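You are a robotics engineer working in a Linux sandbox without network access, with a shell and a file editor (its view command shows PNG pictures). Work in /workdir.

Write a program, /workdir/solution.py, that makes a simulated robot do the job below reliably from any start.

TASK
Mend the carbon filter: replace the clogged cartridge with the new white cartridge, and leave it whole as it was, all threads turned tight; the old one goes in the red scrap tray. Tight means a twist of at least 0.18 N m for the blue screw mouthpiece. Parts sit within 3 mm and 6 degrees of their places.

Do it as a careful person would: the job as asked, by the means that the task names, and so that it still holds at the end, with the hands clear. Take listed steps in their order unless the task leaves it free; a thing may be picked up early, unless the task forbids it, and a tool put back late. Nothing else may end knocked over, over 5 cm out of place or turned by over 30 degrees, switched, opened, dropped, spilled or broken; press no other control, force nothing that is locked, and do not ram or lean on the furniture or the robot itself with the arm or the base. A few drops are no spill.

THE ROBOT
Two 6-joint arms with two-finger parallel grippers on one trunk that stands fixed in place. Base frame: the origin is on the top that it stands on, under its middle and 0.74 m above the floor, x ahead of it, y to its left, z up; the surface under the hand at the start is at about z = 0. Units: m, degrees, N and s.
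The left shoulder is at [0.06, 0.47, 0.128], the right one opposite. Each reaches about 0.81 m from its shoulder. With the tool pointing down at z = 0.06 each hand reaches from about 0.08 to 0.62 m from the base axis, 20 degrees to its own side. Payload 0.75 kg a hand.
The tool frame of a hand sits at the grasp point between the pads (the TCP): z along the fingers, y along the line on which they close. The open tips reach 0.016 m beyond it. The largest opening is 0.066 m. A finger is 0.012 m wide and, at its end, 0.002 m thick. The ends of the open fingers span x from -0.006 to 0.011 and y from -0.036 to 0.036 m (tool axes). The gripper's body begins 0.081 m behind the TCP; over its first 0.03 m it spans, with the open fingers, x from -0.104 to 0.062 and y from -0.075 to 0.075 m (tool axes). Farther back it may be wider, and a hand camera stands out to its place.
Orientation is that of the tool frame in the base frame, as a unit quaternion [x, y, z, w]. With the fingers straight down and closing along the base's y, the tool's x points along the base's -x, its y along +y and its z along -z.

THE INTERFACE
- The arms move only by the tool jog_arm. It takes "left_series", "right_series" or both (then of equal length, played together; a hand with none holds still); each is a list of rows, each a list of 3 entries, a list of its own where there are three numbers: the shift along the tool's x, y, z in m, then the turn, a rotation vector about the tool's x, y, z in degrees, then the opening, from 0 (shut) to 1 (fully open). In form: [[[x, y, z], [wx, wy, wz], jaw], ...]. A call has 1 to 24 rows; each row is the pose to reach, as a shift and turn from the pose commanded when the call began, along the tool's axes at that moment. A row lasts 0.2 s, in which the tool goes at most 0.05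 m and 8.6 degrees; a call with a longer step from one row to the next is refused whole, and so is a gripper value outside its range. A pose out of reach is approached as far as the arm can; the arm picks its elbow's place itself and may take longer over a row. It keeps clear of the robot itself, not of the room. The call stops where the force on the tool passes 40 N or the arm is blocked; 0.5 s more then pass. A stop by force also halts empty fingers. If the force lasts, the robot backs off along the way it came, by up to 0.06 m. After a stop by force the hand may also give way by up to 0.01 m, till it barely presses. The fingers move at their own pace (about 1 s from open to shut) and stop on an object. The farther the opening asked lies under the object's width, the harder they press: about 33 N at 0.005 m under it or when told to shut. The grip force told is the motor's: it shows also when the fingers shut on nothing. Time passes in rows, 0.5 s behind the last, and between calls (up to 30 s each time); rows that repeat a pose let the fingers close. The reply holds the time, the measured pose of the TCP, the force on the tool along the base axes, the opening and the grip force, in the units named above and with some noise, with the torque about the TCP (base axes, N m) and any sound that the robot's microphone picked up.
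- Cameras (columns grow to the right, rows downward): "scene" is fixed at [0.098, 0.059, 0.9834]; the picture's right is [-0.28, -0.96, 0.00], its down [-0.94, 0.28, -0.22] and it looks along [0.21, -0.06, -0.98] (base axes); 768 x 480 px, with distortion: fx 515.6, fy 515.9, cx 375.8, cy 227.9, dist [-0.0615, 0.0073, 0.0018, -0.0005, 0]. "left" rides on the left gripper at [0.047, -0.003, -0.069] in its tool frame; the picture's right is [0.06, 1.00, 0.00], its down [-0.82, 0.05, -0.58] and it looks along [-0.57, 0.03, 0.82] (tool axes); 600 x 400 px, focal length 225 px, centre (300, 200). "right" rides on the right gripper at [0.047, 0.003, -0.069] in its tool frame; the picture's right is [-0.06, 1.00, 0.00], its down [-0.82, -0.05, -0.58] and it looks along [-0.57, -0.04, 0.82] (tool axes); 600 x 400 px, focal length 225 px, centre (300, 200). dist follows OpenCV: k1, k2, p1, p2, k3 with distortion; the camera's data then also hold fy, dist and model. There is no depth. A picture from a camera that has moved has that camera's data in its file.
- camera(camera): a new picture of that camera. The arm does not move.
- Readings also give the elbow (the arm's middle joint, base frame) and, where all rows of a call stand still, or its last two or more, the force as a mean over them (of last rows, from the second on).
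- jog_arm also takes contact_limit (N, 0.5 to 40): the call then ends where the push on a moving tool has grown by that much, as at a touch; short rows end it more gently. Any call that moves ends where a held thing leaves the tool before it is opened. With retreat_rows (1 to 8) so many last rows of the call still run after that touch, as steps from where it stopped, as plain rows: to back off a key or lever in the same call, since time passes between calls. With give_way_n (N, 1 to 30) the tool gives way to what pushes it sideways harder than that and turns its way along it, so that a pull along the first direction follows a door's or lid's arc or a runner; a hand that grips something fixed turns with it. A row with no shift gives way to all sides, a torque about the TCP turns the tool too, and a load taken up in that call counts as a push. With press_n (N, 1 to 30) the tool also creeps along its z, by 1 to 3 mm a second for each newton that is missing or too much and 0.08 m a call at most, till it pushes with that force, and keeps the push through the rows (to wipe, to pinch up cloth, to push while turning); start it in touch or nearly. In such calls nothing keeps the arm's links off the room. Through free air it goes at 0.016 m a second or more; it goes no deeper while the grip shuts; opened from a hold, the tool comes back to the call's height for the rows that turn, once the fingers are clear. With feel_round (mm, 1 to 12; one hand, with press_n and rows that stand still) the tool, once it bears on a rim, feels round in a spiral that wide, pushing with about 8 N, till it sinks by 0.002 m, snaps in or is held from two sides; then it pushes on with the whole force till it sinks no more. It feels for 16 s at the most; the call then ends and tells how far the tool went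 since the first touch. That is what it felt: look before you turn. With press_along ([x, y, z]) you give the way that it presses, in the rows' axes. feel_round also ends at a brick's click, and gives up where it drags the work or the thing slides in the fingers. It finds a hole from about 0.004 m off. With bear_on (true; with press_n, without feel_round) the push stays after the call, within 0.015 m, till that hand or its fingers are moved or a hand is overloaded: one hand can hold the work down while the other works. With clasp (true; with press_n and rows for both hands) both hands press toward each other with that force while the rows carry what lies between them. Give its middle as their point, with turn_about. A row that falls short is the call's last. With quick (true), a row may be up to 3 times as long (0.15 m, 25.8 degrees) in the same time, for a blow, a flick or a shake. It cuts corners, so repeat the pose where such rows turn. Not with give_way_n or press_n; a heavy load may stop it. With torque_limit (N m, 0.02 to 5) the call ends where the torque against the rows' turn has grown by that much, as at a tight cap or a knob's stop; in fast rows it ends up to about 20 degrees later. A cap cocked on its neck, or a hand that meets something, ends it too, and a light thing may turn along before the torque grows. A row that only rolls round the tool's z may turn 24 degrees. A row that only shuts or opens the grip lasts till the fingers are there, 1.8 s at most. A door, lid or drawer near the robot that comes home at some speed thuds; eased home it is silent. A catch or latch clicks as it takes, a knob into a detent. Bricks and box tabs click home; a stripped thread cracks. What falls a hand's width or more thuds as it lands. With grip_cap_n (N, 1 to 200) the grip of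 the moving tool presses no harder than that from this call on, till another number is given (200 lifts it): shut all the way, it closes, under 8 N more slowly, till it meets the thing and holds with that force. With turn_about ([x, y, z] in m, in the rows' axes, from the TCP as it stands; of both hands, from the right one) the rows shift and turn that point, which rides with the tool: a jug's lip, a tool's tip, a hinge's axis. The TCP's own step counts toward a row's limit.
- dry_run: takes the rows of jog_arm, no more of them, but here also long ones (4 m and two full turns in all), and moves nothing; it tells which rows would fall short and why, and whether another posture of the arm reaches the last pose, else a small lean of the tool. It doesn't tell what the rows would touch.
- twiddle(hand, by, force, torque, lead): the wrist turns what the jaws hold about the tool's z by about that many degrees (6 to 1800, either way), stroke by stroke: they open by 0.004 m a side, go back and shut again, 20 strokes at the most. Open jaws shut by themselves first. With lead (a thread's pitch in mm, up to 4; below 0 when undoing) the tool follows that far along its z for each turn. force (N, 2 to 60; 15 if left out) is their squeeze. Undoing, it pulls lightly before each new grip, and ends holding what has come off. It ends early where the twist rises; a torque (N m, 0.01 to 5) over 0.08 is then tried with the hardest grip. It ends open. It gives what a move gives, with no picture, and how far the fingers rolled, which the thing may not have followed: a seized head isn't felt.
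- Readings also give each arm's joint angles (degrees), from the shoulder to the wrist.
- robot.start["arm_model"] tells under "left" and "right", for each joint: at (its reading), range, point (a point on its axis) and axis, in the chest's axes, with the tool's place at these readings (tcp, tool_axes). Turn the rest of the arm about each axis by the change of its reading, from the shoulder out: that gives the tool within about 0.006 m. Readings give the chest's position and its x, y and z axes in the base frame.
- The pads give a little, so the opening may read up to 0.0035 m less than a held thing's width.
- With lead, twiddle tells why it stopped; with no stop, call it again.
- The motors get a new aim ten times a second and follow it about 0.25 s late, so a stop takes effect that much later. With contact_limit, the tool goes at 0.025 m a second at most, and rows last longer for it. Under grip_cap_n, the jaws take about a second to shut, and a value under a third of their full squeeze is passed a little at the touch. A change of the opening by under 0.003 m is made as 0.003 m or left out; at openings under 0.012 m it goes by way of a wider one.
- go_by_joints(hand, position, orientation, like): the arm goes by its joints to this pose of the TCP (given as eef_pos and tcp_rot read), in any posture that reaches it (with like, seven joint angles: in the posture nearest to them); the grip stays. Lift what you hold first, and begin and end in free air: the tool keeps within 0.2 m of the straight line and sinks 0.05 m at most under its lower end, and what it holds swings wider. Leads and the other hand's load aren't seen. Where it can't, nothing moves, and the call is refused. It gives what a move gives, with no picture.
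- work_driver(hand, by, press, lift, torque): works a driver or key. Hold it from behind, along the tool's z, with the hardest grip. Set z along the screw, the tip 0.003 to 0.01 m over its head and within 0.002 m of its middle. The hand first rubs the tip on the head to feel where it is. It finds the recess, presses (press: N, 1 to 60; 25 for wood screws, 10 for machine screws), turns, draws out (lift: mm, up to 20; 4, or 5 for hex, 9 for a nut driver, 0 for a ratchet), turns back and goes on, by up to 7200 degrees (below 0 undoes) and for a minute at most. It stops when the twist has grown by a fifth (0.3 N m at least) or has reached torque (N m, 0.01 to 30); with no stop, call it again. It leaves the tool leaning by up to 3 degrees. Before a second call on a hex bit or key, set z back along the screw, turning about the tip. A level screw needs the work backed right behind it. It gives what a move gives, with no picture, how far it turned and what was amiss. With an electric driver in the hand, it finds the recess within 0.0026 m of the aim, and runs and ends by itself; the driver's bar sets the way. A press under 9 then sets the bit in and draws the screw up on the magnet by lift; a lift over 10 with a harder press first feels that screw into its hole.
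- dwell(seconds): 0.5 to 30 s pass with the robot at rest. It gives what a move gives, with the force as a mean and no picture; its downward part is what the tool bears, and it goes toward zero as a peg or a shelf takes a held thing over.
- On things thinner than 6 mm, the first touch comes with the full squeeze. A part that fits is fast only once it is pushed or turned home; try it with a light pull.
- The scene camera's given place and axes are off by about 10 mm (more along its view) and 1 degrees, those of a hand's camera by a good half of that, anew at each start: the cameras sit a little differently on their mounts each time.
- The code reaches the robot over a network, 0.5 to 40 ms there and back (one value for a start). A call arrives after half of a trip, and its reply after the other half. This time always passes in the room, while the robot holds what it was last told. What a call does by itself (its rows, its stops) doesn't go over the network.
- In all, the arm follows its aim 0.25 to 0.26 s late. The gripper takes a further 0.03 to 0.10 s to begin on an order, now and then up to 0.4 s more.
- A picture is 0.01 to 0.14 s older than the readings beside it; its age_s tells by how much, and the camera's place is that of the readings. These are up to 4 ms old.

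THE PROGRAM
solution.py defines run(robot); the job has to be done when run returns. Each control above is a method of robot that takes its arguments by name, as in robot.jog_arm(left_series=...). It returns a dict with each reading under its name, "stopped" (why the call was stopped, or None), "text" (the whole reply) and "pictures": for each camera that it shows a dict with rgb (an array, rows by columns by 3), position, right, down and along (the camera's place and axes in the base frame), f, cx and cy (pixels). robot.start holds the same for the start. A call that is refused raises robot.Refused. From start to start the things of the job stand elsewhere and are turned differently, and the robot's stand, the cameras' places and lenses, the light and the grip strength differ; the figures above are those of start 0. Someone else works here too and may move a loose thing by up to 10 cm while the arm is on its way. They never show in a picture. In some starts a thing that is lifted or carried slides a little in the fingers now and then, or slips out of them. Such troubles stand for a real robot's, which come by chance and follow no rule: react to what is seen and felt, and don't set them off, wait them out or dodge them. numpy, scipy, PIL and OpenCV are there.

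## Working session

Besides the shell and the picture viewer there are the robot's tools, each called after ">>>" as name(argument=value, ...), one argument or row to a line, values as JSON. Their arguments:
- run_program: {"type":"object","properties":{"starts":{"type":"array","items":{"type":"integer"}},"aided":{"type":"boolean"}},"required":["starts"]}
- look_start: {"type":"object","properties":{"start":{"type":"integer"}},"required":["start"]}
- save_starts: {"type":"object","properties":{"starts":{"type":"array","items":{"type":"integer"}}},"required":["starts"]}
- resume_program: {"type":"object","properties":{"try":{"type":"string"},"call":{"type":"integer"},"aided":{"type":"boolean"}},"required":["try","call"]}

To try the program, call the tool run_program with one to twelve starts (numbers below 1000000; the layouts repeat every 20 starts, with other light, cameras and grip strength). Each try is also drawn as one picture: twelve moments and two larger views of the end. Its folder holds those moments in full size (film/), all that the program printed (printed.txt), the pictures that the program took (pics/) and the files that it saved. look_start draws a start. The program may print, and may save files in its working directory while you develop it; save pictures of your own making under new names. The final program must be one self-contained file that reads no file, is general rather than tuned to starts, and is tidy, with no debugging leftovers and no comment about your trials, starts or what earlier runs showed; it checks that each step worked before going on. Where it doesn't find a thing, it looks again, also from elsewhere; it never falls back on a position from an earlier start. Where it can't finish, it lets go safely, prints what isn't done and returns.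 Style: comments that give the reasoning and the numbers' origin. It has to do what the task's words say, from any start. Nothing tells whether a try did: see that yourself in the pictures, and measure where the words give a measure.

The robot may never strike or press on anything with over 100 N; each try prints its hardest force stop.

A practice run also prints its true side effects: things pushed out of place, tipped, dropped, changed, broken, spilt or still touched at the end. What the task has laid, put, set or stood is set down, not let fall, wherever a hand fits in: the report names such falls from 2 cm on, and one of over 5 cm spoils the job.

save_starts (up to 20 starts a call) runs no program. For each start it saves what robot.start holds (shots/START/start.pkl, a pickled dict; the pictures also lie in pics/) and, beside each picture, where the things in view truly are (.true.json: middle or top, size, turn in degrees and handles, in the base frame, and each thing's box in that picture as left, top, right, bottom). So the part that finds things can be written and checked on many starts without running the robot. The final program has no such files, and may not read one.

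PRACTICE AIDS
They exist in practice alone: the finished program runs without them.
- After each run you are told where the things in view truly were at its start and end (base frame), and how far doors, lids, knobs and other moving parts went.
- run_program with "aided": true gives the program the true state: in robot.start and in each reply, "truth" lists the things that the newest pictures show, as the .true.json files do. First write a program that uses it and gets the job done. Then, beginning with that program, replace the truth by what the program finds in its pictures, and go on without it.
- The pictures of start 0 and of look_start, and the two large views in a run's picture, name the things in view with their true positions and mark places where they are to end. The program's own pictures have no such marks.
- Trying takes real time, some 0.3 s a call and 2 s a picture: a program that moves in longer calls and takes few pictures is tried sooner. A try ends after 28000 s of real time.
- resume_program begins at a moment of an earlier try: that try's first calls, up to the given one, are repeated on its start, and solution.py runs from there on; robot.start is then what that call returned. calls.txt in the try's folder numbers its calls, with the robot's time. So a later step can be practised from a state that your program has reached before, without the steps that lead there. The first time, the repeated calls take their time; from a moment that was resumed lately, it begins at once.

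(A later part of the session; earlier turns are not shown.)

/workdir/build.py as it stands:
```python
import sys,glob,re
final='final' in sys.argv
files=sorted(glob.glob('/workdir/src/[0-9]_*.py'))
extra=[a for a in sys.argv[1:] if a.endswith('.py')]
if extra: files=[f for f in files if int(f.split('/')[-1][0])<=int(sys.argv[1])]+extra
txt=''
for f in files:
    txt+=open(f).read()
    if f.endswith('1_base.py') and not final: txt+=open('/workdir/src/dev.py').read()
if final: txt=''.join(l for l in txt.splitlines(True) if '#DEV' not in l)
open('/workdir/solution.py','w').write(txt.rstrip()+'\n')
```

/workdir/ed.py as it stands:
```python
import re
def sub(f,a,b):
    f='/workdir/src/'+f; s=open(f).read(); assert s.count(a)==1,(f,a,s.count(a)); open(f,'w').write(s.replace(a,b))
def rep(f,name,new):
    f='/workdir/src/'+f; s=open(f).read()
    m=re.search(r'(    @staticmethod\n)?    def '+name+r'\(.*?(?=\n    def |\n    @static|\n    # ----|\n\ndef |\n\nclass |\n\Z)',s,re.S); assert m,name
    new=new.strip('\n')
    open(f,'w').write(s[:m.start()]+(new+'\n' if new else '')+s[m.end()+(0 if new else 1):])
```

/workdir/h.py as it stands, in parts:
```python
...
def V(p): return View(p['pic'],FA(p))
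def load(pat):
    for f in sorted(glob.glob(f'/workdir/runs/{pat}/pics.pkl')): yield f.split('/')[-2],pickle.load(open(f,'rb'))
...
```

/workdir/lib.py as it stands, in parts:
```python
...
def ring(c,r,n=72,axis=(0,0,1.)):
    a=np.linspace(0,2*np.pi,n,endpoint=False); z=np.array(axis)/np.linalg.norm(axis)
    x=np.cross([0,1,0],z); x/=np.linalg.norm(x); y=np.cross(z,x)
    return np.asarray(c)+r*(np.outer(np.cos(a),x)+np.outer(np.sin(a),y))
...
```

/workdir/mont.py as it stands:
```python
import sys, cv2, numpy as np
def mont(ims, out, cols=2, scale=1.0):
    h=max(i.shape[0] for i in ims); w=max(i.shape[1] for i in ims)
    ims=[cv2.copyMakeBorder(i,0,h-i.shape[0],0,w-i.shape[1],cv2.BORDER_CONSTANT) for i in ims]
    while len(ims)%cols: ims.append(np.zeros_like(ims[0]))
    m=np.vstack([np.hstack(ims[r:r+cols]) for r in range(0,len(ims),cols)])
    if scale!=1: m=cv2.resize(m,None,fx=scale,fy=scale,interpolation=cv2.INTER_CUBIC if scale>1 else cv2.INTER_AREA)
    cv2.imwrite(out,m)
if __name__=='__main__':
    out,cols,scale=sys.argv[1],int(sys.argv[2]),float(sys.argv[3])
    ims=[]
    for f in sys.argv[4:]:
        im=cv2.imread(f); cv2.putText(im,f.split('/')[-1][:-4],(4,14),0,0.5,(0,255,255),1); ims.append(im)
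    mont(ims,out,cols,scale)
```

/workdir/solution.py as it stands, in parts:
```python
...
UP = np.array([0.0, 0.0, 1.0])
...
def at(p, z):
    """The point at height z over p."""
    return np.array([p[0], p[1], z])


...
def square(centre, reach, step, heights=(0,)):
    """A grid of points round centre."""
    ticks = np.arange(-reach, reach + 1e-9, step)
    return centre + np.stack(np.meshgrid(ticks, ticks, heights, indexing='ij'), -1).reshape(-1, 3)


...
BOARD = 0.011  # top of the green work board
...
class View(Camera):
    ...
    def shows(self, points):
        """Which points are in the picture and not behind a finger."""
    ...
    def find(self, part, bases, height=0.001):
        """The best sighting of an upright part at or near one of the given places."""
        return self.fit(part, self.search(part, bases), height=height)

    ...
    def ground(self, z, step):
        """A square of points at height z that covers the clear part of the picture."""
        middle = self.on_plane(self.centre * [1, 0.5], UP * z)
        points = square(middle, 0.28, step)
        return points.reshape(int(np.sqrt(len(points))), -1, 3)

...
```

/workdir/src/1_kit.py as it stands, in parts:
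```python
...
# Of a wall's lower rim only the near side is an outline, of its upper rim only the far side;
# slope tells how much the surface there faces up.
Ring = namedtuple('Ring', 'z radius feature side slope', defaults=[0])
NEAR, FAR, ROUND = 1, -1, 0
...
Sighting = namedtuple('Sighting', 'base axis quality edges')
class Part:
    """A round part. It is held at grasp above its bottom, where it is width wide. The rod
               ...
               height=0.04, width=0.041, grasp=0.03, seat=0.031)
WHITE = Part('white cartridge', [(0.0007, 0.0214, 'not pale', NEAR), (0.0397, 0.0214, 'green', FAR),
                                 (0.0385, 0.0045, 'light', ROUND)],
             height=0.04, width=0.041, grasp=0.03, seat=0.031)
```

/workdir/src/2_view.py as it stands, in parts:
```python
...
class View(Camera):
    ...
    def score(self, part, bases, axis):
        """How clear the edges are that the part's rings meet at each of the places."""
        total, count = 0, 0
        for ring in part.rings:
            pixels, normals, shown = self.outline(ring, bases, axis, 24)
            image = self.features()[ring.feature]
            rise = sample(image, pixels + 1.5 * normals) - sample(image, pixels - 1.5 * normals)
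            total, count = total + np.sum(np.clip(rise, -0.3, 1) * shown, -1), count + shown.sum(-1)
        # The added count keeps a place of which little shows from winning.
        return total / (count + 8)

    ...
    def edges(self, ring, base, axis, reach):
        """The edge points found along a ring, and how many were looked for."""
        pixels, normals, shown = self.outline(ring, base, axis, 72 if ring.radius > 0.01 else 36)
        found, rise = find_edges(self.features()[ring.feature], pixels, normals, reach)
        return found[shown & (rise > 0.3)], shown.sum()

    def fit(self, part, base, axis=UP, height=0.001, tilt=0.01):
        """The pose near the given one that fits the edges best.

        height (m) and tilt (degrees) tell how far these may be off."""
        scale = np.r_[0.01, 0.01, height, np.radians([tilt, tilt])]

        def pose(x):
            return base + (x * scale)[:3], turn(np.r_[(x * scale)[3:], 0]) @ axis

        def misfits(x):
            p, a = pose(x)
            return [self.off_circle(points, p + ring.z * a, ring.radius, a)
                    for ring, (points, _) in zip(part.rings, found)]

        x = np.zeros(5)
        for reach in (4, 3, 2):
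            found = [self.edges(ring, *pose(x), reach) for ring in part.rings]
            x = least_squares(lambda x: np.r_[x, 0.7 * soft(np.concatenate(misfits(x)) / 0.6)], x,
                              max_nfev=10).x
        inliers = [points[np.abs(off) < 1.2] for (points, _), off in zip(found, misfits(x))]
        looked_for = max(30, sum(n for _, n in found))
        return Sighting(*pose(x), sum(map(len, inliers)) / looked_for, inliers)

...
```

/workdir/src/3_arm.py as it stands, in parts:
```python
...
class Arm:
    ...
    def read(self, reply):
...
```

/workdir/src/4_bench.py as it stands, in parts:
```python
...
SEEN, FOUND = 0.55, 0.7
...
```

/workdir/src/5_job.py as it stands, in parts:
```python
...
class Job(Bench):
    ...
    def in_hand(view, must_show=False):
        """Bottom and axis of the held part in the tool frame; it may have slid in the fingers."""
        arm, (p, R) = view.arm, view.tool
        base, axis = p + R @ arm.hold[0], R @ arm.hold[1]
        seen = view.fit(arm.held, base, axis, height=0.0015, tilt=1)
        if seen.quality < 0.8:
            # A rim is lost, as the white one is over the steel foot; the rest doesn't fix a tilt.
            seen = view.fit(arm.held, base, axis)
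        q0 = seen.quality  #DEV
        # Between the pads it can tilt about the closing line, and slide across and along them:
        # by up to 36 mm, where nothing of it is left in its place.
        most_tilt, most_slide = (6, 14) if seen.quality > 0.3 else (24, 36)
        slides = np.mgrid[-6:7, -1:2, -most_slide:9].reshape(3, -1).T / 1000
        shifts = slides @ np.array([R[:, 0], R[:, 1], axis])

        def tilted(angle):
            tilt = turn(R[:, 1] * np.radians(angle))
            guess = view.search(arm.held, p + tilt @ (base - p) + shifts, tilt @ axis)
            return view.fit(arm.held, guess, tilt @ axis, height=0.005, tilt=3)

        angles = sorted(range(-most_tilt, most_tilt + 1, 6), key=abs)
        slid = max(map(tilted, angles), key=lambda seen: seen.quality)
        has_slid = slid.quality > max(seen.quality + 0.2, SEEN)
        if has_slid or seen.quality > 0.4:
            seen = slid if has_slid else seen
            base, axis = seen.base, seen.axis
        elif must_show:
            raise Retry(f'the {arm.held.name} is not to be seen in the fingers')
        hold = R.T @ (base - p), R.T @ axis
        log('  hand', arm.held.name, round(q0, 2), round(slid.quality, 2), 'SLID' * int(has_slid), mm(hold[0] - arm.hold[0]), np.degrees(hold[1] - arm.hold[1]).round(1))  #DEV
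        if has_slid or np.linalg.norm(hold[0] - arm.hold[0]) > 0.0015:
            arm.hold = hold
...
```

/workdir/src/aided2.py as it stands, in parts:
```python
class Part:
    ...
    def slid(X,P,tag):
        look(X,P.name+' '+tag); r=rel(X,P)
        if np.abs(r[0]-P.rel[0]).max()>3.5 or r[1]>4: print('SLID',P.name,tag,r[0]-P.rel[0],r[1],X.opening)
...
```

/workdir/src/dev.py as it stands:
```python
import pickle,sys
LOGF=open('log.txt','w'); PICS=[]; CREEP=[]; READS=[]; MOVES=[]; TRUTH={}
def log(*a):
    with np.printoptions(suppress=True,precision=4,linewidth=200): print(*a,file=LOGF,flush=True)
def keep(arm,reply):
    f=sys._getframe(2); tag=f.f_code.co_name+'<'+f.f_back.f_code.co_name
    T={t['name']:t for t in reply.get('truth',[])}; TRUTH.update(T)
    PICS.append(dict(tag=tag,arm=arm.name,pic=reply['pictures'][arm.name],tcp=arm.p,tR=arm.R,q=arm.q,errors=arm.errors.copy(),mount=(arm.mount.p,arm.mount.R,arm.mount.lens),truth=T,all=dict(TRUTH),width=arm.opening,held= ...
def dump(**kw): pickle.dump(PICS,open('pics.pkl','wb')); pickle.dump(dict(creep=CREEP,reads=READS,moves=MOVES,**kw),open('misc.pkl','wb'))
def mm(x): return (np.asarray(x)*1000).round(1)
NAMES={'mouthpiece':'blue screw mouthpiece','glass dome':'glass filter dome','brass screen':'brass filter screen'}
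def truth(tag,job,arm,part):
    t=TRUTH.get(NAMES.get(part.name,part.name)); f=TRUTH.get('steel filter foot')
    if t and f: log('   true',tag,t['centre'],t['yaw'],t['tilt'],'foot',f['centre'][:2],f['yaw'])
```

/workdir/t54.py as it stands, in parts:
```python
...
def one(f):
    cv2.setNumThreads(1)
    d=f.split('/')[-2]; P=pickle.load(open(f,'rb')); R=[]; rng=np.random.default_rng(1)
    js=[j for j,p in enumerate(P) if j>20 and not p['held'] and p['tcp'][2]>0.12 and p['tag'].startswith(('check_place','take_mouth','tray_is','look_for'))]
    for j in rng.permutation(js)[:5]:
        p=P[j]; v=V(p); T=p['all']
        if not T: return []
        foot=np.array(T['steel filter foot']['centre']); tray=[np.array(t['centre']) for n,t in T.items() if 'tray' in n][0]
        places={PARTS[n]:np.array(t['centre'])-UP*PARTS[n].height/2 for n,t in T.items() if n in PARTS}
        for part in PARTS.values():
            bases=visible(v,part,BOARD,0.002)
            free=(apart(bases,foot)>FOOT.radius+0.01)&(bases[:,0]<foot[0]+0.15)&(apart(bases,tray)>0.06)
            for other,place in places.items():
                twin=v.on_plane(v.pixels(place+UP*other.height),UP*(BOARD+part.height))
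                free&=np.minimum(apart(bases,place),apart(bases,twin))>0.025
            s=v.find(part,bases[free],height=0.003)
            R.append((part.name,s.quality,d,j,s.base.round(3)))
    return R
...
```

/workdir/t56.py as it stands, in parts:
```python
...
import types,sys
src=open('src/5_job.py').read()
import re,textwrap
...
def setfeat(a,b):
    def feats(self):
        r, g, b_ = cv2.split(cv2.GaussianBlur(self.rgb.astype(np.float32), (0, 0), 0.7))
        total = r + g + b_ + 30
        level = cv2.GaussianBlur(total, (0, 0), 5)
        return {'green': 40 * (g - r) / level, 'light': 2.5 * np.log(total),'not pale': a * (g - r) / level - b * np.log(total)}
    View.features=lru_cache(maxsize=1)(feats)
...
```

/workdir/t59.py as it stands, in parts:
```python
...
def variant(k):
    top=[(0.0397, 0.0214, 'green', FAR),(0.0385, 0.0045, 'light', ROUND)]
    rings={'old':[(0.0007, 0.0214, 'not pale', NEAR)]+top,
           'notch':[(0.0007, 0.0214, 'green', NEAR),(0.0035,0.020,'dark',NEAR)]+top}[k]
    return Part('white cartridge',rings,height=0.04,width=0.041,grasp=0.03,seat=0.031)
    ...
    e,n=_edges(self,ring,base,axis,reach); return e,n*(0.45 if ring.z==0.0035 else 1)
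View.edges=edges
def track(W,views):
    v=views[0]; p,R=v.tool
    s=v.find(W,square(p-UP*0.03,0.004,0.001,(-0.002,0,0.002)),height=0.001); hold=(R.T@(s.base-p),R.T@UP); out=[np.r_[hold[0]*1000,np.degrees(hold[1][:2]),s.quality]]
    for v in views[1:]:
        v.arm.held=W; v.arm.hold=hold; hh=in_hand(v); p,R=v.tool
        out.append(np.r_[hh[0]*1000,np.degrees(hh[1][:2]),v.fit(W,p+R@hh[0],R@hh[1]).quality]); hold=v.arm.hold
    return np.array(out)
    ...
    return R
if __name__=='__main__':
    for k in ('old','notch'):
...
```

```bash
cd /workdir && python3 - <<'EOF'
import pickle,numpy as np
np.set_printoptions(suppress=True,precision=2,linewidth=200)
R=pickle.load(open('t59.pkl','rb'))
for k in ('old','notch'):
    for g in ('gras','lift','hole','lowe'):
        q=[T[k][i,5] for d,tags,T in R for i,t in enumerate(tags) if t==g]; print(k,g,len(q),np.percentile(q,[0,2,10,50]))
for d,tags,T in R:
    lo=[i for i,t in enumerate(tags) if t in('hole','lift') and T['notch'][i,5]<0.56]
    if lo or np.abs(T['old'][:,:3]-T['notch'][:,:3]).max()>1.6:
        print(d,tags); print('  old  ',' '.join('%.1f/%.1f/%.0f/%.2f'%tuple(o[[0,2,3,5]]) for o in T['old'])); print('  notch',' '.join('%.1f/%.1f/%.0f/%.2f'%tuple(o[[0,2,3,5]]) for o in T['notch']))
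EOF
```

```text
old gras 44 [0.72 0.79 0.83 0.86]
old lift 24 [0.72 0.74 0.84 0.87]
old hole 202 [0.49 0.55 0.6  0.67]
old lowe 57 [0.31 0.33 0.44 0.65]
notch gras 44 [0.52 0.52 0.67 0.83]
notch lift 24 [0.75 0.75 0.78 0.85]
notch hole 202 [0.5  0.55 0.61 0.66]
notch lowe 57 [0.32 0.32 0.38 0.64]
034_start113 ['gras', 'thre', 'hole', 'hole', 'hole', 'hole', 'hole', 'lowe']
  old   -5.6/29.9/10/0.72 -5.3/30.1/10/0.85 -6.3/30.6/10/0.66 -6.7/30.9/10/0.62 -6.7/30.8/10/0.68 -6.8/30.9/10/0.63 -6.9/31.0/10/0.63 -6.8/30.9/10/0.63
  notch -5.6/29.9/10/0.66 -5.8/30.2/10/0.66 -5.9/30.4/10/0.67 -5.6/30.1/10/0.62 -6.7/30.8/10/0.60 -6.8/30.9/10/0.58 -6.9/31.0/10/0.55 -6.8/30.8/10/0.60
034_start118 ['gras', 'thre', 'hole', 'hole', 'hole', 'hole', 'lowe', 'lowe']
  old   0.1/30.5/0/0.84 0.4/30.4/-0/0.85 -0.3/31.0/0/0.62 -0.1/30.9/0/0.63 -0.3/31.0/0/0.62 -0.1/30.8/0/0.66 -0.1/30.8/0/0.66 0.3/30.6/0/0.44
  notch 0.2/30.4/0/0.81 0.3/30.5/-0/0.87 0.1/30.7/0/0.62 0.1/30.6/0/0.65 0.1/30.7/0/0.65 0.2/30.6/0/0.66 0.2/30.6/0/0.66 2.8/28.7/0/0.46
035_start104 ['gras', 'thre', 'hole', 'hole', 'hole', 'hole', 'lowe', 'lowe']
  old   -2.8/31.4/6/0.83 -2.3/31.3/5/0.84 -2.9/32.2/6/0.65 -2.9/32.3/6/0.66 -2.9/32.3/6/0.66 -2.8/32.2/6/0.67 -2.7/32.1/6/0.70 -2.8/31.4/6/0.32
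  notch -2.5/31.2/6/0.74 -2.4/31.4/6/0.82 -2.7/32.1/6/0.61 -2.7/32.1/6/0.64 -2.8/32.1/6/0.62 -2.8/32.2/6/0.63 -2.6/32.0/6/0.62 -0.3/30.2/6/0.43
035_start108 ['gras', 'thre', 'hole', 'hole', 'hole', 'lowe', 'lowe']
  old   -3.2/29.1/6/0.82 -3.0/28.9/6/0.79 -3.5/29.5/6/0.64 -3.5/29.4/6/0.65 -3.2/29.2/6/0.69 -3.2/29.2/6/0.69 -3.2/29.1/6/0.36
  notch -3.1/28.9/6/0.82 -3.0/28.9/6/0.77 -3.2/29.2/6/0.66 -3.1/29.1/6/0.66 -3.2/29.2/6/0.67 -3.1/29.2/6/0.70 -0.7/27.3/6/0.40
035_start110 ['gras', 'thre', 'hole', 'hole', 'hole', 'hole', 'lowe', 'lowe']
  old   0.2/30.3/0/0.86 0.4/30.2/-0/0.86 0.3/30.3/0/0.77 0.3/30.3/0/0.79 0.3/30.4/-0/0.81 0.3/30.4/-0/0.81 0.3/30.5/-0/0.82 0.1/30.6/0/0.54
  notch 0.3/30.2/0/0.79 0.5/30.2/-0/0.83 0.2/30.4/0/0.66 0.2/30.4/0/0.67 0.2/30.4/0/0.67 0.2/30.4/0/0.63 0.2/30.4/0/0.65 2.7/28.5/0/0.49
035_start111 ['gras', 'thre', 'hole', 'hole', 'hole', 'hole', 'hole', 'lowe']
  old   1.9/29.9/-4/0.88 2.2/29.7/-4/0.78 1.7/30.2/-4/0.53 1.5/30.4/-4/0.49 1.5/30.3/-4/0.51 1.6/30.2/-4/0.52 1.8/30.0/-4/0.56 1.7/30.2/-4/0.54
  notch 2.1/29.8/-4/0.82 2.2/29.8/-4/0.79 2.2/29.7/-4/0.54 2.1/29.8/-4/0.51 2.0/29.9/-4/0.50 2.1/29.8/-4/0.53 2.1/29.8/-4/0.56 2.0/29.9/-4/0.54
035_start120 ['gras', 'thre', 'hole', 'hole', 'hole', 'lowe', 'lowe']
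  old   -0.6/29.9/0/0.84 -0.4/29.7/0/0.84 -0.7/30.0/0/0.74 -0.6/30.0/0/0.77 -0.5/29.9/0/0.79 -0.5/29.9/0/0.79 -1.0/30.3/0/0.48
  notch -0.5/29.8/0/0.78 -0.4/29.6/0/0.83 -0.7/30.0/0/0.63 -0.7/30.0/0/0.62 -0.6/30.0/0/0.63 -0.6/30.0/0/0.63 1.8/28.1/0/0.53
035_start130 ['gras', 'thre', 'hole', 'hole', 'hole', 'hole', 'hole', 'lowe']
  old   0.3/29.8/-0/0.84 0.4/29.8/-0/0.83 0.3/29.9/-0/0.73 0.3/29.9/-0/0.70 0.3/29.9/-0/0.71 0.3/29.8/-0/0.73 0.3/29.9/-0/0.73 0.3/29.9/-0/0.74
  notch 2.7/27.7/-0/0.52 0.5/29.7/-0/0.80 0.4/29.8/-0/0.64 0.5/29.8/-0/0.63 0.5/29.8/-0/0.64 0.5/29.8/-0/0.65 0.5/29.8/-0/0.65 0.5/29.8/-0/0.65
036_start140 ['gras', 'lift', 'hole', 'hole', 'hole', 'hole', 'lowe', 'lowe']
  old   0.4/31.4/0/0.86 0.6/31.2/0/0.86 0.4/31.4/0/0.69 0.5/31.3/0/0.70 0.6/31.3/0/0.74 0.6/31.3/0/0.75 0.6/31.3/0/0.75 0.4/31.4/0/0.51
  notch 3.3/28.8/0/0.57 0.4/31.3/0/0.82 0.5/31.2/0/0.68 0.5/31.2/0/0.65 0.6/31.1/0/0.70 0.6/31.2/0/0.67 0.6/31.1/0/0.68 3.1/29.2/0/0.53
036_start141 ['gras', 'lift', 'hole', 'hole', 'hole', 'hole', 'hole', 'lowe']
  old   -1.2/30.2/2/1.00 -0.9/30.1/2/1.00 -1.1/30.2/2/0.75 -2.8/33.9/2/0.85 -2.8/34.1/2/0.82 -2.7/34.0/2/0.83 -2.8/34.1/2/0.82 -2.8/34.1/2/0.82
  notch -1.1/30.1/2/0.98 -1.0/30.1/2/1.00 -0.9/30.1/2/0.77 -2.4/33.5/2/0.70 -2.5/33.7/2/0.69 -0.3/32.9/-1/0.84 -0.3/32.9/-1/0.78 -0.2/32.9/-1/0.77
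036_start146 ['gras', 'lift', 'hole', 'hole', 'hole', 'hole', 'hole', 'hole']
  old   -0.7/29.7/0/0.86 2.1/36.5/-7/0.90 0.0/43.7/-7/0.71 0.0/43.7/-7/0.69 0.1/43.7/-7/0.71 0.0/43.7/-7/0.71 0.0/43.7/-7/0.70 0.0/43.7/-7/0.71
  notch -0.5/29.6/0/0.82 2.0/36.6/-7/0.88 3.5/41.0/-10/0.67 3.5/41.1/-10/0.70 3.5/41.1/-10/0.66 3.5/41.0/-10/0.67 3.5/41.0/-10/0.68 3.5/41.1/-10/0.69
036_start152 ['gras', 'lift', 'hole', 'hole', 'hole', 'hole', 'hole', 'lowe']
  old   -1.0/31.8/2/0.85 -0.7/31.8/1/0.85 -1.9/32.5/2/0.62 -1.9/32.5/2/0.60 -1.9/32.3/2/0.62 -1.8/32.3/2/0.63 -2.0/32.4/2/0.61 -2.0/32.4/2/0.60
  notch 1.6/29.4/2/0.52 -0.6/31.8/1/0.78 -0.8/31.9/1/0.62 -0.8/32.0/1/0.60 -1.0/31.9/1/0.66 -0.9/31.9/1/0.65 -1.0/31.9/1/0.63 -1.0/31.9/1/0.63
039_start245 ['gras', 'lift', 'hole', 'hole', 'hole', 'hole', 'hole', 'lowe']
  old   6.2/30.1/-10/0.80 6.4/30.0/-10/0.87 5.9/30.5/-10/0.62 5.9/30.5/-10/0.62 6.1/30.3/-10/0.63 6.2/30.2/-10/0.63 6.3/30.1/-10/0.57 6.3/30.2/-10/0.59
  notch 8.3/28.1/-10/0.53 6.4/29.9/-10/0.89 6.2/30.2/-10/0.66 6.2/30.2/-10/0.65 6.3/30.1/-10/0.64 6.3/30.1/-10/0.66 6.4/30.0/-10/0.62 6.4/30.0/-10/0.64
```

```bash
cd /workdir && python3 - <<'EOF'
s=open('t59.py').read()
s=s.replace("""NEAR)]+top}[k]""","""NEAR)]+top,'both':[(0.0007, 0.0214, 'not pale', NEAR),(0.0035,0.020,'dark',NEAR)]+top}[k]""")
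s=s.replace("for k in ('old','notch')","for k in ('both',)").replace("'t59.pkl'","'t59_%s.pkl'%sys.argv[1]").replace("def track(","setfeat(*map(float,sys.argv[1].split('_')))\ndef track(")
open('t60.py','w').write(s)
EOF
cat > t61.py <<'EOF'
import pickle,numpy as np,sys
np.set_printoptions(suppress=True,precision=2,linewidth=200)
R0=pickle.load(open('t59.pkl','rb')); R=pickle.load(open('t59_%s.pkl'%sys.argv[1],'rb'))
for g in ('gras','lift','hole','lowe'):
    q=[T['both'][i,5] for d,tags,T in R for i,t in enumerate(tags) if t==g]; print(g,len(q),np.percentile(q,[0,2,10,50]))
for (d,tags,T),(_,_,T0) in zip(R,R0):
    if np.abs(T0['old'][:,:3]-T['both'][:,:3]).max()>1.6:
        print(d,tags[-2:]); print('  old ',' '.join('%.1f/%.1f/%.0f/%.2f'%tuple(o[[0,2,3,5]]) for o in T0['old'])); print('  both',' '.join('%.1f/%.1f/%.0f/%.2f'%tuple(o[[0,2,3,5]]) for o in T['both']))
EOF
export OMP_NUM_THREADS=1; for v in 10_1.5 25_1.0; do echo == $v; python3 t60.py $v; python3 t61.py $v; done
```

```text
== 10_1.5
== 25_1.0
Traceback (most recent call last):
  File "/workdir/t60.py", line 33, in <module>
    print(k,' '.join('%.1f/%.1f/%.0f°/%.2f'%tuple(o[[0,2,3,5]]) for o in track(variant(k),[mk(n) for n in seq])))
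                                                                         ~~~~~^^^^^^^^^^^^^^^^^^^^^^^^^^^^^^^^^
  File "/workdir/t60.py", line 15, in track
    s=v.find(W,square(p-UP*0.03,0.004,0.001,(-0.002,0,0.002)),height=0.001); hold=(R.T@(s.base-p),R.T@UP); out=[np.r_[hold[0]*1000,np.degrees(hold[1][:2]),s.quality]]
  File "<string>", line 187, in find
  File "<string>", line 154, in search
  File "<string>", line 78, in best_of
  File "<string>", line 154, in <lambda>
  File "<string>", line 147, in score
KeyError: 'dark'
Traceback (most recent call last):
  File "/workdir/t61.py", line 3, in <module>
    R0=pickle.load(open('t59.pkl','rb')); R=pickle.load(open('t59_%s.pkl'%sys.argv[1],'rb'))
                                                        ~~~~^^^^^^^^^^^^^^^^^^^^^^^^^^^^^^^
FileNotFoundError: [Errno 2] No such file or directory: 't59_10_1.5.pkl'
Traceback (most recent call last):
  File "/workdir/t60.py", line 33, in <module>
    print(k,' '.join('%.1f/%.1f/%.0f°/%.2f'%tuple(o[[0,2,3,5]]) for o in track(variant(k),[mk(n) for n in seq])))
                                                                         ~~~~~^^^^^^^^^^^^^^^^^^^^^^^^^^^^^^^^^
  File "/workdir/t60.py", line 15, in track
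    s=v.find(W,square(p-UP*0.03,0.004,0.001,(-0.002,0,0.002)),height=0.001); hold=(R.T@(s.base-p),R.T@UP); out=[np.r_[hold[0]*1000,np.degrees(hold[1][:2]),s.quality]]
  File "<string>", line 187, in find
  File "<string>", line 154, in search
  File "<string>", line 78, in best_of
  File "<string>", line 154, in <lambda>
  File "<string>", line 147, in score
KeyError: 'dark'
Traceback (most recent call last):
  File "/workdir/t61.py", line 3, in <module>
    R0=pickle.load(open('t59.pkl','rb')); R=pickle.load(open('t59_%s.pkl'%sys.argv[1],'rb'))
                                                        ~~~~^^^^^^^^^^^^^^^^^^^^^^^^^^^^^^^
FileNotFoundError: [Errno 2] No such file or directory: 't59_25_1.0.pkl'
```

```bash
cd /workdir && sed -i "s/'light': 2.5 \* np.log(total),'not pale'/'light': 2.5 * np.log(total),'dark': -2.5 * np.log(total),'not pale'/" t56.py; export OMP_NUM_THREADS=1; for v in 10_1.5 25_1.0; do echo == $v; python3 t60.py $v; python3 t61.py $v; done
```

```text
== 10_1.5
both 1.6/28.8/-4°/0.93 2.1/28.4/-4°/0.98 -0.1/33.0/-4°/0.58 -0.5/33.6/-4°/0.64 -0.5/33.5/-4°/0.66 -0.5/33.6/-4°/0.69 -0.5/33.6/-4°/0.69 -0.5/33.5/-4°/0.64 -0.6/33.7/-4°/0.66 -0.5/33.6/-4°/0.71
both 2.6/29.8/-4°/0.95 3.4/35.7/-4°/0.95 3.3/35.8/-4°/0.75 3.3/35.9/-4°/0.78 3.3/35.8/-4°/0.76 3.3/35.8/-4°/0.74
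both 126 [0.15 0.36 1.27] [0.33 0.52 0.7 ] [0.74 0.77 0.87]
gras 44 [0.66 0.76 0.79 0.84]
lift 24 [0.74 0.74 0.81 0.89]
hole 202 [0.52 0.56 0.63 0.7 ]
lowe 57 [0.33 0.36 0.45 0.69]
036_start146 ['hole', 'hole']
  old  -0.7/29.7/0/0.86 2.1/36.5/-7/0.90 0.0/43.7/-7/0.71 0.0/43.7/-7/0.69 0.1/43.7/-7/0.71 0.0/43.7/-7/0.71 0.0/43.7/-7/0.70 0.0/43.7/-7/0.71
  both -0.6/29.7/0/0.84 2.1/36.5/-7/0.91 3.5/41.0/-10/0.66 3.6/41.0/-10/0.71 3.6/41.0/-10/0.68 3.5/41.1/-10/0.66 3.6/41.0/-10/0.68 3.6/41.0/-10/0.71
== 25_1.0
both 1.6/28.8/-4°/0.94 2.0/28.4/-4°/0.99 -0.1/32.9/-4°/0.57 -0.6/33.6/-4°/0.62 -0.4/33.5/-4°/0.64 -0.5/33.7/-4°/0.66 -0.6/33.7/-4°/0.66 -0.4/33.5/-4°/0.63 -0.5/33.7/-4°/0.65 -0.5/33.6/-4°/0.69
both 2.6/29.8/-4°/0.95 3.4/35.7/-4°/0.95 3.3/35.8/-4°/0.73 3.3/35.9/-4°/0.77 3.3/35.8/-4°/0.76 3.3/35.8/-4°/0.71
both 126 [0.18 0.43 1.15] [0.32 0.5  0.67] [0.74 0.77 0.87]
gras 44 [0.66 0.76 0.79 0.84]
lift 24 [0.74 0.75 0.81 0.89]
hole 202 [0.51 0.55 0.62 0.67]
lowe 57 [0.32 0.34 0.41 0.67]
035_start104 ['lowe', 'lowe']
  old  -2.8/31.4/6/0.83 -2.3/31.3/5/0.84 -2.9/32.2/6/0.65 -2.9/32.3/6/0.66 -2.9/32.3/6/0.66 -2.8/32.2/6/0.67 -2.7/32.1/6/0.70 -2.8/31.4/6/0.32
  both -2.6/31.3/6/0.81 -2.3/31.3/5/0.82 -2.8/32.1/6/0.62 -2.6/32.0/6/0.68 -2.7/32.1/6/0.65 -2.6/32.0/6/0.65 -2.5/31.9/6/0.66 -0.3/30.2/6/0.44
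036_start146 ['hole', 'hole']
  old  -0.7/29.7/0/0.86 2.1/36.5/-7/0.90 0.0/43.7/-7/0.71 0.0/43.7/-7/0.69 0.1/43.7/-7/0.71 0.0/43.7/-7/0.71 0.0/43.7/-7/0.70 0.0/43.7/-7/0.71
  both -0.6/29.7/0/0.84 2.1/36.5/-7/0.91 3.6/41.0/-10/0.66 3.5/41.1/-10/0.71 3.6/41.0/-10/0.67 3.5/41.1/-10/0.66 3.5/41.0/-10/0.67 3.6/41.0/-10/0.71
```

```bash
cd /workdir && python3 - <<'EOF'
from ed import *
sub('5_job.py',"""        has_slid = slid.quality > max(seen.quality + 0.2, SEEN)
""","""        # A fit that stays where the part was is given up only for a clearly better one.
        stays = np.linalg.norm(seen.base - base) < 0.0015
        has_slid = slid.quality > max(seen.quality + 0.2 * stays, SEEN)
""")
EOF
export OMP_NUM_THREADS=1; for v in 10_1.5; do echo == $v; python3 t60.py $v; python3 t61.py $v; done
```

```text
== 10_1.5
both 1.6/28.8/-4°/0.93 2.1/28.4/-4°/0.98 3.3/31.5/-8°/0.66 3.2/31.7/-8°/0.73 3.3/31.6/-8°/0.72 3.3/31.6/-8°/0.74 3.2/31.6/-8°/0.70 3.3/31.6/-8°/0.74 3.2/31.6/-8°/0.72 3.3/31.6/-8°/0.73
both 2.6/29.8/-4°/0.95 3.4/35.7/-4°/0.95 3.3/35.8/-4°/0.75 3.3/35.9/-4°/0.78 3.3/35.8/-4°/0.76 3.3/35.8/-4°/0.74
both 126 [0.15 0.33 1.27] [0.33 0.52 0.69] [0.74 0.77 0.87]
gras 44 [0.66 0.76 0.79 0.84]
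lift 24 [0.74 0.74 0.81 0.89]
hole 202 [0.52 0.57 0.63 0.7 ]
lowe 57 [0.33 0.36 0.45 0.69]
036_start141 ['hole', 'lowe']
  old  -1.2/30.2/2/1.00 -0.9/30.1/2/1.00 -1.1/30.2/2/0.75 -2.8/33.9/2/0.85 -2.8/34.1/2/0.82 -2.7/34.0/2/0.83 -2.8/34.1/2/0.82 -2.8/34.1/2/0.82
  both -1.1/30.2/2/0.99 -0.9/30.1/2/1.01 -0.9/30.0/2/0.77 -0.2/32.9/-1/0.82 -0.1/32.8/-1/0.80 -0.1/32.8/-1/0.81 -0.2/32.9/-1/0.83 -0.2/32.9/-1/0.81
036_start146 ['hole', 'hole']
  old  -0.7/29.7/0/0.86 2.1/36.5/-7/0.90 0.0/43.7/-7/0.71 0.0/43.7/-7/0.69 0.1/43.7/-7/0.71 0.0/43.7/-7/0.71 0.0/43.7/-7/0.70 0.0/43.7/-7/0.71
  both -0.6/29.7/0/0.84 2.1/36.5/-7/0.91 3.5/41.0/-10/0.66 3.6/41.0/-10/0.71 3.6/41.0/-10/0.68 3.5/41.1/-10/0.66 3.6/41.0/-10/0.68 3.6/41.0/-10/0.71
```

```bash
cd /workdir && python3 - <<'EOF'
from ed import *
sub('1_kit.py',"""# slope tells how much the surface there faces up.
Ring = namedtuple('Ring', 'z radius feature side slope', defaults=[0])""","""# slope tells how much the surface there faces up, and share how much of a broken ring is there.
Ring = namedtuple('Ring', 'z radius feature side slope share', defaults=[0, 1])""")
sub('1_kit.py',"""WHITE = Part('white cartridge', [(0.0007, 0.0214, 'not pale', NEAR), (0.0397, 0.0214, 'green', FAR),
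                                 (0.0385, 0.0045, 'light', ROUND)],
""","""# Over the steel foot its lower rim is lost; the dark notches between its pleats still show.
WHITE = Part('white cartridge',
             [(0.0007, 0.0214, 'not pale', NEAR), (0.0035, 0.02, 'dark', NEAR, 0, 0.45),
              (0.0397, 0.0214, 'green', FAR), (0.0385, 0.0045, 'light', ROUND)],
""")
sub('2_view.py','''        """The edge points found along a ring, and how many were looked for."""''','''        """The edge points found along a ring, and how many there should be."""''')
sub('2_view.py',"return found[shown & (rise > 0.3)], shown.sum()","return found[shown & (rise > 0.3)], shown.sum() * ring.share")
sub('2_view.py',"""        looked_for = max(30, sum(n for _, n in found))
        return Sighting(*pose(x), sum(map(len, inliers)) / looked_for, inliers)""","""        expected = max(30, sum(n for _, n in found))
        return Sighting(*pose(x), sum(map(len, inliers)) / expected, inliers)""")
sub('5_job.py',"""            # A rim is lost, as the white one is over the steel foot; the rest doesn't fix a tilt.
""","""            # A rim is lost, and what is left would let the tilt wander.
""")
EOF
export OMP_NUM_THREADS=1; (python3 t50.py 40 8 | grep white) ; sed -i 's/for part in PARTS.values():\n            bases/XX/' t54.py; sed 's/^        for part in PARTS.values():/        for part in [WHITE]:/; s/^    for part in PARTS.values():/    for part in [WHITE]:/' t54.py > t54w.py; python3 t54w.py
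```

```text
('foot right', 'hole', 'white cartridge') 109 [0.52 0.54 0.61 0.69 0.7 ] ('036_start143', 34)
('held right', 'white cartridge', 'None') 47 [0.74 0.78 0.84 0.97 0.99] ('038_start233', 46)
('hover right', 'white cartridge', 'None') 47 [0.81 0.83 0.94 1.   1.01] ('038_start233', 44)
('hover wrong', 'white cartridge', 'None') 279 [0.   0.   0.08 0.17 0.27] ('035_start114', 32)
('low right', 'white cartridge', 'None') 47 [0.53 0.81 0.95 1.01 1.02] ('039_start245', 34)
white cartridge 160 [0.48 0.48 0.48 0.48 0.46 0.46 0.46 0.46 0.45 0.45] ('036_start141', np.int64(65), array([ 0.2 , -0.2 ,  0.01])) ('036_start146', np.int64(59), array([ 0.32, -0.27,  0.01]))
```

```bash
cd /workdir && export OMP_NUM_THREADS=1; (python3 t35.py 036 > o36.txt &) ; python3 t35.py 039 041 > o39.txt; sleep 20; cat o36.txt o39.txt | cut -c1-200
```

```text
036_start107 88 hole<thread_on brass screen 0.16 0.92 SLID [ 1.  -0.1  6.3] [-0.4 -0.3  0.1] | dz est -6.3 true -6.1 tilt est 1.0 true 0
036_start110 70 set_down<bring clogged cartridge 0.01 0.75 SLID [-0.2  0.2 12.5] [-1.7 -0.4  0. ] | dz est -12.5 true -10.6 tilt est 1.0 true 1
036_start141 56 lower<set_down glass dome 0.34 0.89 SLID [ 0.7 -0.4  2.6] [-1.4  0.4  0. ] | dz est -2.6 true -2.4 tilt est 2.0 true 2
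036_start141 77 hole<thread_on white cartridge 0.77 0.81 SLID [ 1.  -0.   2.7] [-2.7  0.2 -0. ] | dz est -2.7 true -2.2 tilt est 3.0 true 3
036_start146 75 lift<bring white cartridge 0.23 0.91 SLID [ 2.7 -0.2  6.8] [-7.1  0.2  0.4] | dz est -7.0 true -7.2 tilt est 6.0 true 6
036_start146 76 hole<thread_on white cartridge 0.23 0.67 SLID [1.5 0.  4.5] [-3.  -0.1  0.4] | dz est -11.5 true -11.7 tilt est 4.0 true 3
036_start152 99 lower<thread_on brass screen 0.9 0.9 SLID [-0.3 -0.2  1.8] [-0.4  0.6  0.1] | dz est -1.7 true -0.9 tilt est 1.0 true 0
036_start154 109 lift<bring glass dome 0.09 0.94 SLID [ 0.2 -0.4 16.6] [-0.3  0.2  0. ] | dz est -16.6 true -16.6 tilt est 0.0 true 0
036_start155 105 hole<thread_on glass dome 0.28 0.94 SLID [1.6 0.4 3.8] [-2.3 -0.6  0. ] | dz est -3.8 true -4.8 tilt est 3.0 true 3
036_start155 106 hole<thread_on glass dome 0.31 0.94 SLID [ 1.5 -0.1  3.5] [-1.6  0.1  0.1] | dz est -7.3 true -7.7 tilt est 2.0 true 2
545 81.38493609428406
039_start212 73 lift<lift clogged cartridge 0.08 1.0 SLID [0.4 0.7 7.6] [-1.3 -1.3  0. ] | dz est -7.6 true -7.3 tilt est 2.0 true 2
039_start214 56 recover_dome<recover glass dome 0.22 0.93 SLID [-1.3  0.3 -2.5] [ 0.  -0.4  0. ] | dz est 2.6 true 2.5 tilt est 8.0 true 8
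039_start215 64 recover_dome<recover glass dome 0.51 0.91 SLID [7.8 0.1 1.4] [-9.9 -0.2 -0.9] | dz est 0.3 true 0.8 tilt est 18.0 true 18
039_start217 65 recover_dome<recover glass dome 0.92 0.93 SLID [-0.9 -0.3  2.5] [ 1.   0.6 -0. ] | dz est -1.2 true -0.8 tilt est 19.0 true 19
039_start218 68 recover_dome<recover glass dome 0.11 0.93 SLID [ 1.2 -0.2 -3.6] [-2.  -0.4  0.1] | dz est 4.4 true 4.5 tilt est 17.0 true 17
039_start247 64 lower<set_down glass dome 0.42 0.56 SLID [ 9.  -4.3 -4.8] [-8.7  4.1  0.9] | dz est 3.8 true 1.7 tilt est 3.0 true 1
039_start247 65 lower<set_down glass dome 0.56 0.91 SLID [-3.8 -0.5  2.2] [ 1.8  2.  -0.1] | dz est 2.1 true 1.8 tilt est 1.0 true 1
039_start251 64 recover_dome<recover glass dome 0.07 0.43  [ 0. -0.  0.] [-0. -0. -0.] | dz est 0.1 true -1.2 tilt est 5.0 true 19
039_start251 65 lower<set_down glass dome 0.09 0.96 SLID [-9.6 -2.9 26.9] [11.   2.4 -0.1] | dz est -22.6 true -21.9 tilt est 29.0 true 30
041_start307 66 lift<bring clogged cartridge 0.95 0.96 SLID [-1.7  0.3  0.2] [ 0.5 -0.7  0. ] | dz est -0.2 true -0.2 tilt est 1.0 true 0
041_start311 61 lift<bring glass dome 0.92 0.93 SLID [-2.3 -0.1  0.5] [ 0.4  0.1 -0. ] | dz est -0.3 true -0.5 tilt est 0.0 true 0
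041_start311 63 lower<set_down glass dome 0.3 0.94 SLID [0.7 0.3 3.9] [-0.8 -0.2  0.1] | dz est -4.2 true -3.0 tilt est 0.0 true 0
639 95.211993932724
```

```bash
cd /workdir && python3 - <<'EOF'
from ed import *
sub('2_view.py',"""            total, count = total + np.sum(np.clip(rise, -0.3, 1) * shown, -1), count + shown.sum(-1)
""","""            most = shown.sum(-1) * ring.share
            total += np.minimum(np.sum(np.clip(rise, -0.3, 1) * shown, -1), most)
            count += most
""")
sub('2_view.py',"""        expected = max(30, sum(n for _, n in found))
        return Sighting(*pose(x), sum(map(len, inliers)) / expected, inliers)""","""        expected = [n for _, n in found]
        hits = np.minimum([len(points) for points in inliers], expected)
        return Sighting(*pose(x), hits.sum() / max(30, sum(expected)), inliers)""")
EOF
export OMP_NUM_THREADS=1; (python3 t50.py 40 8 | grep -v "'foot") ; python3 - <<'EOF'
import re
s=open('/workdir/t60.py').read()
s=s.replace("View.edges=edges\n","").replace("(0.0035,0.020,'dark',NEAR)]+top}","(0.0035,0.020,'dark',NEAR,0,0.45)]+top}")
open('/workdir/t60.py','w').write(s)
EOF
python3 t60.py 10_1.5; python3 t61.py 10_1.5
```

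```text
gras 44 [0.66 0.76 0.79 0.84]
lift 24 [0.74 0.74 0.81 0.89]
hole 202 [0.52 0.57 0.63 0.7 ]
lowe 57 [0.33 0.36 0.45 0.69]
036_start141 ['hole', 'lowe']
  old  -1.2/30.2/2/1.00 -0.9/30.1/2/1.00 -1.1/30.2/2/0.75 -2.8/33.9/2/0.85 -2.8/34.1/2/0.82 -2.7/34.0/2/0.83 -2.8/34.1/2/0.82 -2.8/34.1/2/0.82
  both -1.1/30.2/2/0.99 -0.9/30.1/2/1.01 -0.9/30.0/2/0.77 -0.2/32.9/-1/0.82 -0.1/32.8/-1/0.80 -0.1/32.8/-1/0.81 -0.2/32.9/-1/0.83 -0.2/32.9/-1/0.81
036_start146 ['hole', 'hole']
  old  -0.7/29.7/0/0.86 2.1/36.5/-7/0.90 0.0/43.7/-7/0.71 0.0/43.7/-7/0.69 0.1/43.7/-7/0.71 0.0/43.7/-7/0.71 0.0/43.7/-7/0.70 0.0/43.7/-7/0.71
  both -0.6/29.7/0/0.84 2.1/36.5/-7/0.91 3.5/41.0/-10/0.66 3.6/41.0/-10/0.71 3.6/41.0/-10/0.68 3.5/41.1/-10/0.66 3.6/41.0/-10/0.68 3.6/41.0/-10/0.71
multiprocessing.pool.RemoteTraceback: 
"""
Traceback (most recent call last):
  File "/workdir/t50.py", line 28, in one
    v=C(p); s=v.find(part,square(at(p['tcp'],z),0.005,0.001,(-0.002,0,0.002)))
              ~~~~~~^^^^^^^^^^^^^^^^^^^^^^^^^^^^^^^^^^^^^^^^^^^^^^^^^^^^^^^^^^
  File "<string>", line 190, in find
  File "<string>", line 156, in search
  File "<string>", line 78, in best_of
  File "<string>", line 156, in <lambda>
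  File "<string>", line 151, in score
numpy._core._exceptions._UFuncOutputCastingError: Cannot cast ufunc 'add' output from dtype('float64') to dtype('int64') with casting rule 'same_kind'
"""

The above exception was the direct cause of the following exception:

Traceback (most recent call last):
  File "/workdir/t50.py", line 40, in <module>
    with Pool(8) as pool: R=sum(pool.map(one,sorted(glob.glob('cache/03[5689]*.pkl'))),[])
                                ~~~~~~~~^^^^^^^^^^^^^^^^^^^^^^^^^^^^^^^^^^^^^^^^^^^^^^
numpy._core._exceptions._UFuncOutputCastingError: Cannot cast ufunc 'add' output from dtype('float64') to dtype('int64') with casting rule 'same_kind'
Traceback (most recent call last):
  File "/workdir/t60.py", line 32, in <module>
    print(k,' '.join('%.1f/%.1f/%.0f°/%.2f'%tuple(o[[0,2,3,5]]) for o in track(variant(k),[mk(n) for n in seq])))
                                                                         ~~~~~^^^^^^^^^^^^^^^^^^^^^^^^^^^^^^^^^
  File "/workdir/t60.py", line 14, in track
    s=v.find(W,square(p-UP*0.03,0.004,0.001,(-0.002,0,0.002)),height=0.001); hold=(R.T@(s.base-p),R.T@UP); out=[np.r_[hold[0]*1000,np.degrees(hold[1][:2]),s.quality]]
  File "<string>", line 190, in find
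  File "<string>", line 156, in search
  File "<string>", line 78, in best_of
  File "<string>", line 156, in <lambda>
  File "<string>", line 151, in score
numpy._core._exceptions._UFuncOutputCastingError: Cannot cast ufunc 'add' output from dtype('float64') to dtype('int64') with casting rule 'same_kind'
```

```bash
cd /workdir && python3 - <<'EOF'
from ed import *
sub('2_view.py',"        total, count = 0, 0\n","        total, count = 0.0, 0.0\n")
EOF
export OMP_NUM_THREADS=1; (python3 t50.py 40 8 | grep -v "'foot") ; python3 t60.py 10_1.5; python3 t61.py 10_1.5
```

```text
('held right', 'brass screen', 'None') 79 [0.78 0.8  0.9  1.   1.  ] ('035_start102', 40)
('held right', 'clogged cartridge', 'None') 46 [0.64 0.67 0.75 1.   1.  ] ('039_start219', 28)
('held right', 'glass dome', 'None') 116 [0.83 0.85 0.91 0.95 0.95] ('038_start225', 11)
('held right', 'mouthpiece', 'None') 83 [0.77 0.79 0.86 0.9  0.93] ('039_start215', 10)
('held right', 'white cartridge', 'None') 47 [0.74 0.78 0.84 0.97 0.99] ('038_start233', 46)
('hover right', 'brass screen', 'None') 36 [1. 1. 1. 1. 1.] ('035_start102', 38)
('hover right', 'clogged cartridge', 'None') 4 [1. 1. 1. 1. 1.] ('035_start114', 26)
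('hover right', 'glass dome', 'None') 51 [0.96 0.97 1.   1.   1.  ] ('038_start223', 62)
('hover right', 'mouthpiece', 'None') 40 [0.81 0.82 0.86 0.88 0.89] ('036_start141', 61)
('hover right', 'white cartridge', 'None') 47 [0.81 0.83 0.94 0.99 1.  ] ('038_start233', 44)
('hover wrong', 'brass screen', 'None') 215 [0.   0.   0.11 0.26 0.37] ('039_start213', 49)
('hover wrong', 'clogged cartridge', 'None') 24 [0.   0.   0.11 0.18 0.19] ('039_start214', 31)
('hover wrong', 'glass dome', 'None') 306 [0.   0.03 0.1  0.26 0.38] ('038_start223', 63)
('hover wrong', 'mouthpiece', 'None') 240 [0.   0.   0.08 0.31 0.38] ('039_start214', 69)
('hover wrong', 'white cartridge', 'None') 279 [0.   0.   0.08 0.17 0.31] ('035_start114', 32)
('low right', 'brass screen', 'None') 36 [0.82 0.82 0.99 1.   1.  ] ('035_start102', 39)
('low right', 'clogged cartridge', 'None') 4 [0.99 0.99 1.   1.   1.  ] ('036_start154', 29)
('low right', 'glass dome', 'None') 51 [0.43 0.85 0.93 0.96 0.99] ('039_start212', 56)
('low right', 'mouthpiece', 'None') 40 [0.81 0.81 0.88 0.92 0.92] ('035_start130', 73)
('low right', 'white cartridge', 'None') 47 [0.83 0.84 0.95 1.   1.  ] ('039_start213', 37)
both 1.6/28.8/-4°/0.93 2.1/28.4/-4°/0.96 3.3/31.5/-8°/0.63 3.2/31.7/-8°/0.72 3.3/31.6/-8°/0.70 3.3/31.6/-8°/0.70 3.2/31.6/-8°/0.70 3.3/31.6/-8°/0.70 3.2/31.6/-8°/0.71 3.3/31.6/-8°/0.70
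both 2.6/29.8/-4°/0.95 3.4/35.7/-4°/0.92 3.3/35.8/-4°/0.73 3.3/35.9/-4°/0.77 3.3/35.8/-4°/0.76 3.3/35.8/-4°/0.73
both 126 [0.15 0.3  1.27] [0.33 0.52 0.69] [0.74 0.77 0.86]
gras 44 [0.66 0.76 0.79 0.84]
lift 24 [0.74 0.74 0.8  0.88]
hole 202 [0.52 0.57 0.63 0.69]
lowe 57 [0.33 0.37 0.45 0.68]
035_start105 ['lowe', 'lowe']
  old  5.5/31.6/-10/0.89 6.2/31.0/-10/0.89 7.6/31.9/-10/0.60 7.7/31.8/-10/0.59 7.6/31.9/-10/0.60 7.6/32.0/-10/0.62 7.6/31.9/-10/0.31
  both 5.6/31.4/-10/0.83 6.2/31.0/-11/0.90 6.0/32.9/-8/0.68 6.1/32.9/-8/0.67 6.1/32.9/-8/0.67 6.1/32.9/-8/0.68 6.0/32.9/-8/0.37
036_start141 ['hole', 'lowe']
  old  -1.2/30.2/2/1.00 -0.9/30.1/2/1.00 -1.1/30.2/2/0.75 -2.8/33.9/2/0.85 -2.8/34.1/2/0.82 -2.7/34.0/2/0.83 -2.8/34.1/2/0.82 -2.8/34.1/2/0.82
  both -1.1/30.2/2/0.99 -0.9/30.1/2/1.00 -0.9/30.0/2/0.77 -0.2/32.9/-1/0.81 -0.1/32.8/-1/0.79 -0.1/32.8/-1/0.80 -0.2/32.9/-1/0.82 -0.2/32.9/-1/0.81
036_start146 ['hole', 'hole']
  old  -0.7/29.7/0/0.86 2.1/36.5/-7/0.90 0.0/43.7/-7/0.71 0.0/43.7/-7/0.69 0.1/43.7/-7/0.71 0.0/43.7/-7/0.71 0.0/43.7/-7/0.70 0.0/43.7/-7/0.71
  both -0.6/29.7/0/0.84 2.1/36.6/-7/0.91 3.5/41.0/-10/0.66 3.6/41.0/-10/0.72 3.6/41.0/-10/0.69 3.5/41.1/-10/0.66 3.6/41.0/-10/0.68 3.6/41.0/-10/0.71
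```

```bash
cd /workdir && cat > t62.py <<'EOF'
from h import *
from multiprocessing import Pool
def visible(view, part, z, step):
    bases = view.ground(z, step).reshape(-1, 3)
    return bases[view.shows(bases + UP * part.height)]
def one(f):
    cv2.setNumThreads(1)
    d=f.split('/')[-2]; P=pickle.load(open(f,'rb'))
    sw=[p for p in P if p['tag'].startswith('sweep')][:12]
    T=next((p['all'] for p in P if 'white cartridge' in p['all']),None)
    if not T: return None
    w=np.array(T['white cartridge']['centre']); best=0
    for p in sw:
        v=V(p)
        for dz in (-0.006,0,0.006):
            b=square(at(w,BOARD+dz),0.04,0.002)
            if v.shows(w[None,None]+UP*0.02)[0,0]: best=max(best,v.find(WHITE,b,height=0.004).quality)
    return best
if __name__=='__main__':
    with Pool(2) as pool: R=[r for r in pool.map(one,sorted(glob.glob('runs/0[34][16895]*/pics.pkl'))[-36:]) if r is not None]
    print(np.sort(R))
EOF
OMP_NUM_THREADS=1 python3 t62.py; python3 build.py final && python3 -m py_compile solution.py; awk 'length>100' solution.py; grep -n "DEV\|truth\|log(" solution.py | grep -v "np.log"; diff final_040.py solution.py; cp solution.py final_042.py
```

```text
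[0.57 0.61 0.75 0.76 0.77 0.77 0.78 0.8  0.82 0.85 0.85 0.85 0.85 0.87 0.88 0.89 0.9  0.91 0.91 0.92 0.93 0.93 0.93 0.94 0.94 0.95 0.95 0.95 0.96 0.98 0.98 0.98 0.99 0.99 1.   1.  ]
96,97c96,97
< # slope tells how much the surface there faces up.
< Ring = namedtuple('Ring', 'z radius feature side slope', defaults=[0])
---
> # slope tells how much the surface there faces up, and share how much of a broken ring is there.
> Ring = namedtuple('Ring', 'z radius feature side slope share', defaults=[0, 1])
129,130c129,132
< WHITE = Part('white cartridge', [(0.0007, 0.0214, 'not pale', NEAR), (0.0397, 0.0214, 'green', FAR),
<                                  (0.0385, 0.0045, 'light', ROUND)],
---
> # Over the steel foot its lower rim is lost; the dark notches between its pleats still show.
> WHITE = Part('white cartridge',
>              [(0.0007, 0.0214, 'not pale', NEAR), (0.0035, 0.02, 'dark', NEAR, 0, 0.45),
>               (0.0397, 0.0214, 'green', FAR), (0.0385, 0.0045, 'light', ROUND)],
277c279
<         total, count = 0, 0
---
>         total, count = 0.0, 0.0
282c284,286
<             total, count = total + np.sum(np.clip(rise, -0.3, 1) * shown, -1), count + shown.sum(-1)
---
>             most = shown.sum(-1) * ring.share
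>             total += np.minimum(np.sum(np.clip(rise, -0.3, 1) * shown, -1), most)
>             count += most
290c294
<         """The edge points found along a ring, and how many were looked for."""
---
>         """The edge points found along a ring, and how many there should be."""
293c297
<         return found[shown & (rise > 0.3)], shown.sum()
---
>         return found[shown & (rise > 0.3)], shown.sum() * ring.share
315,316c319,321
<         looked_for = max(30, sum(n for _, n in found))
<         return Sighting(*pose(x), sum(map(len, inliers)) / looked_for, inliers)
---
>         expected = [n for _, n in found]
>         hits = np.minimum([len(points) for points in inliers], expected)
>         return Sighting(*pose(x), hits.sum() / max(30, sum(expected)), inliers)
967c972
<             # A rim is lost, as the white one is over the steel foot; the rest doesn't fix a tilt.
---
>             # A rim is lost, and what is left would let the tilt wander.
982c987,989
<         has_slid = slid.quality > max(seen.quality + 0.2, SEEN)
---
>         # A fit that stays where the part was is given up only for a clearly better one.
>         stays = np.linalg.norm(seen.base - base) < 0.0015
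>         has_slid = slid.quality > max(seen.quality + 0.2 * stays, SEEN)
```

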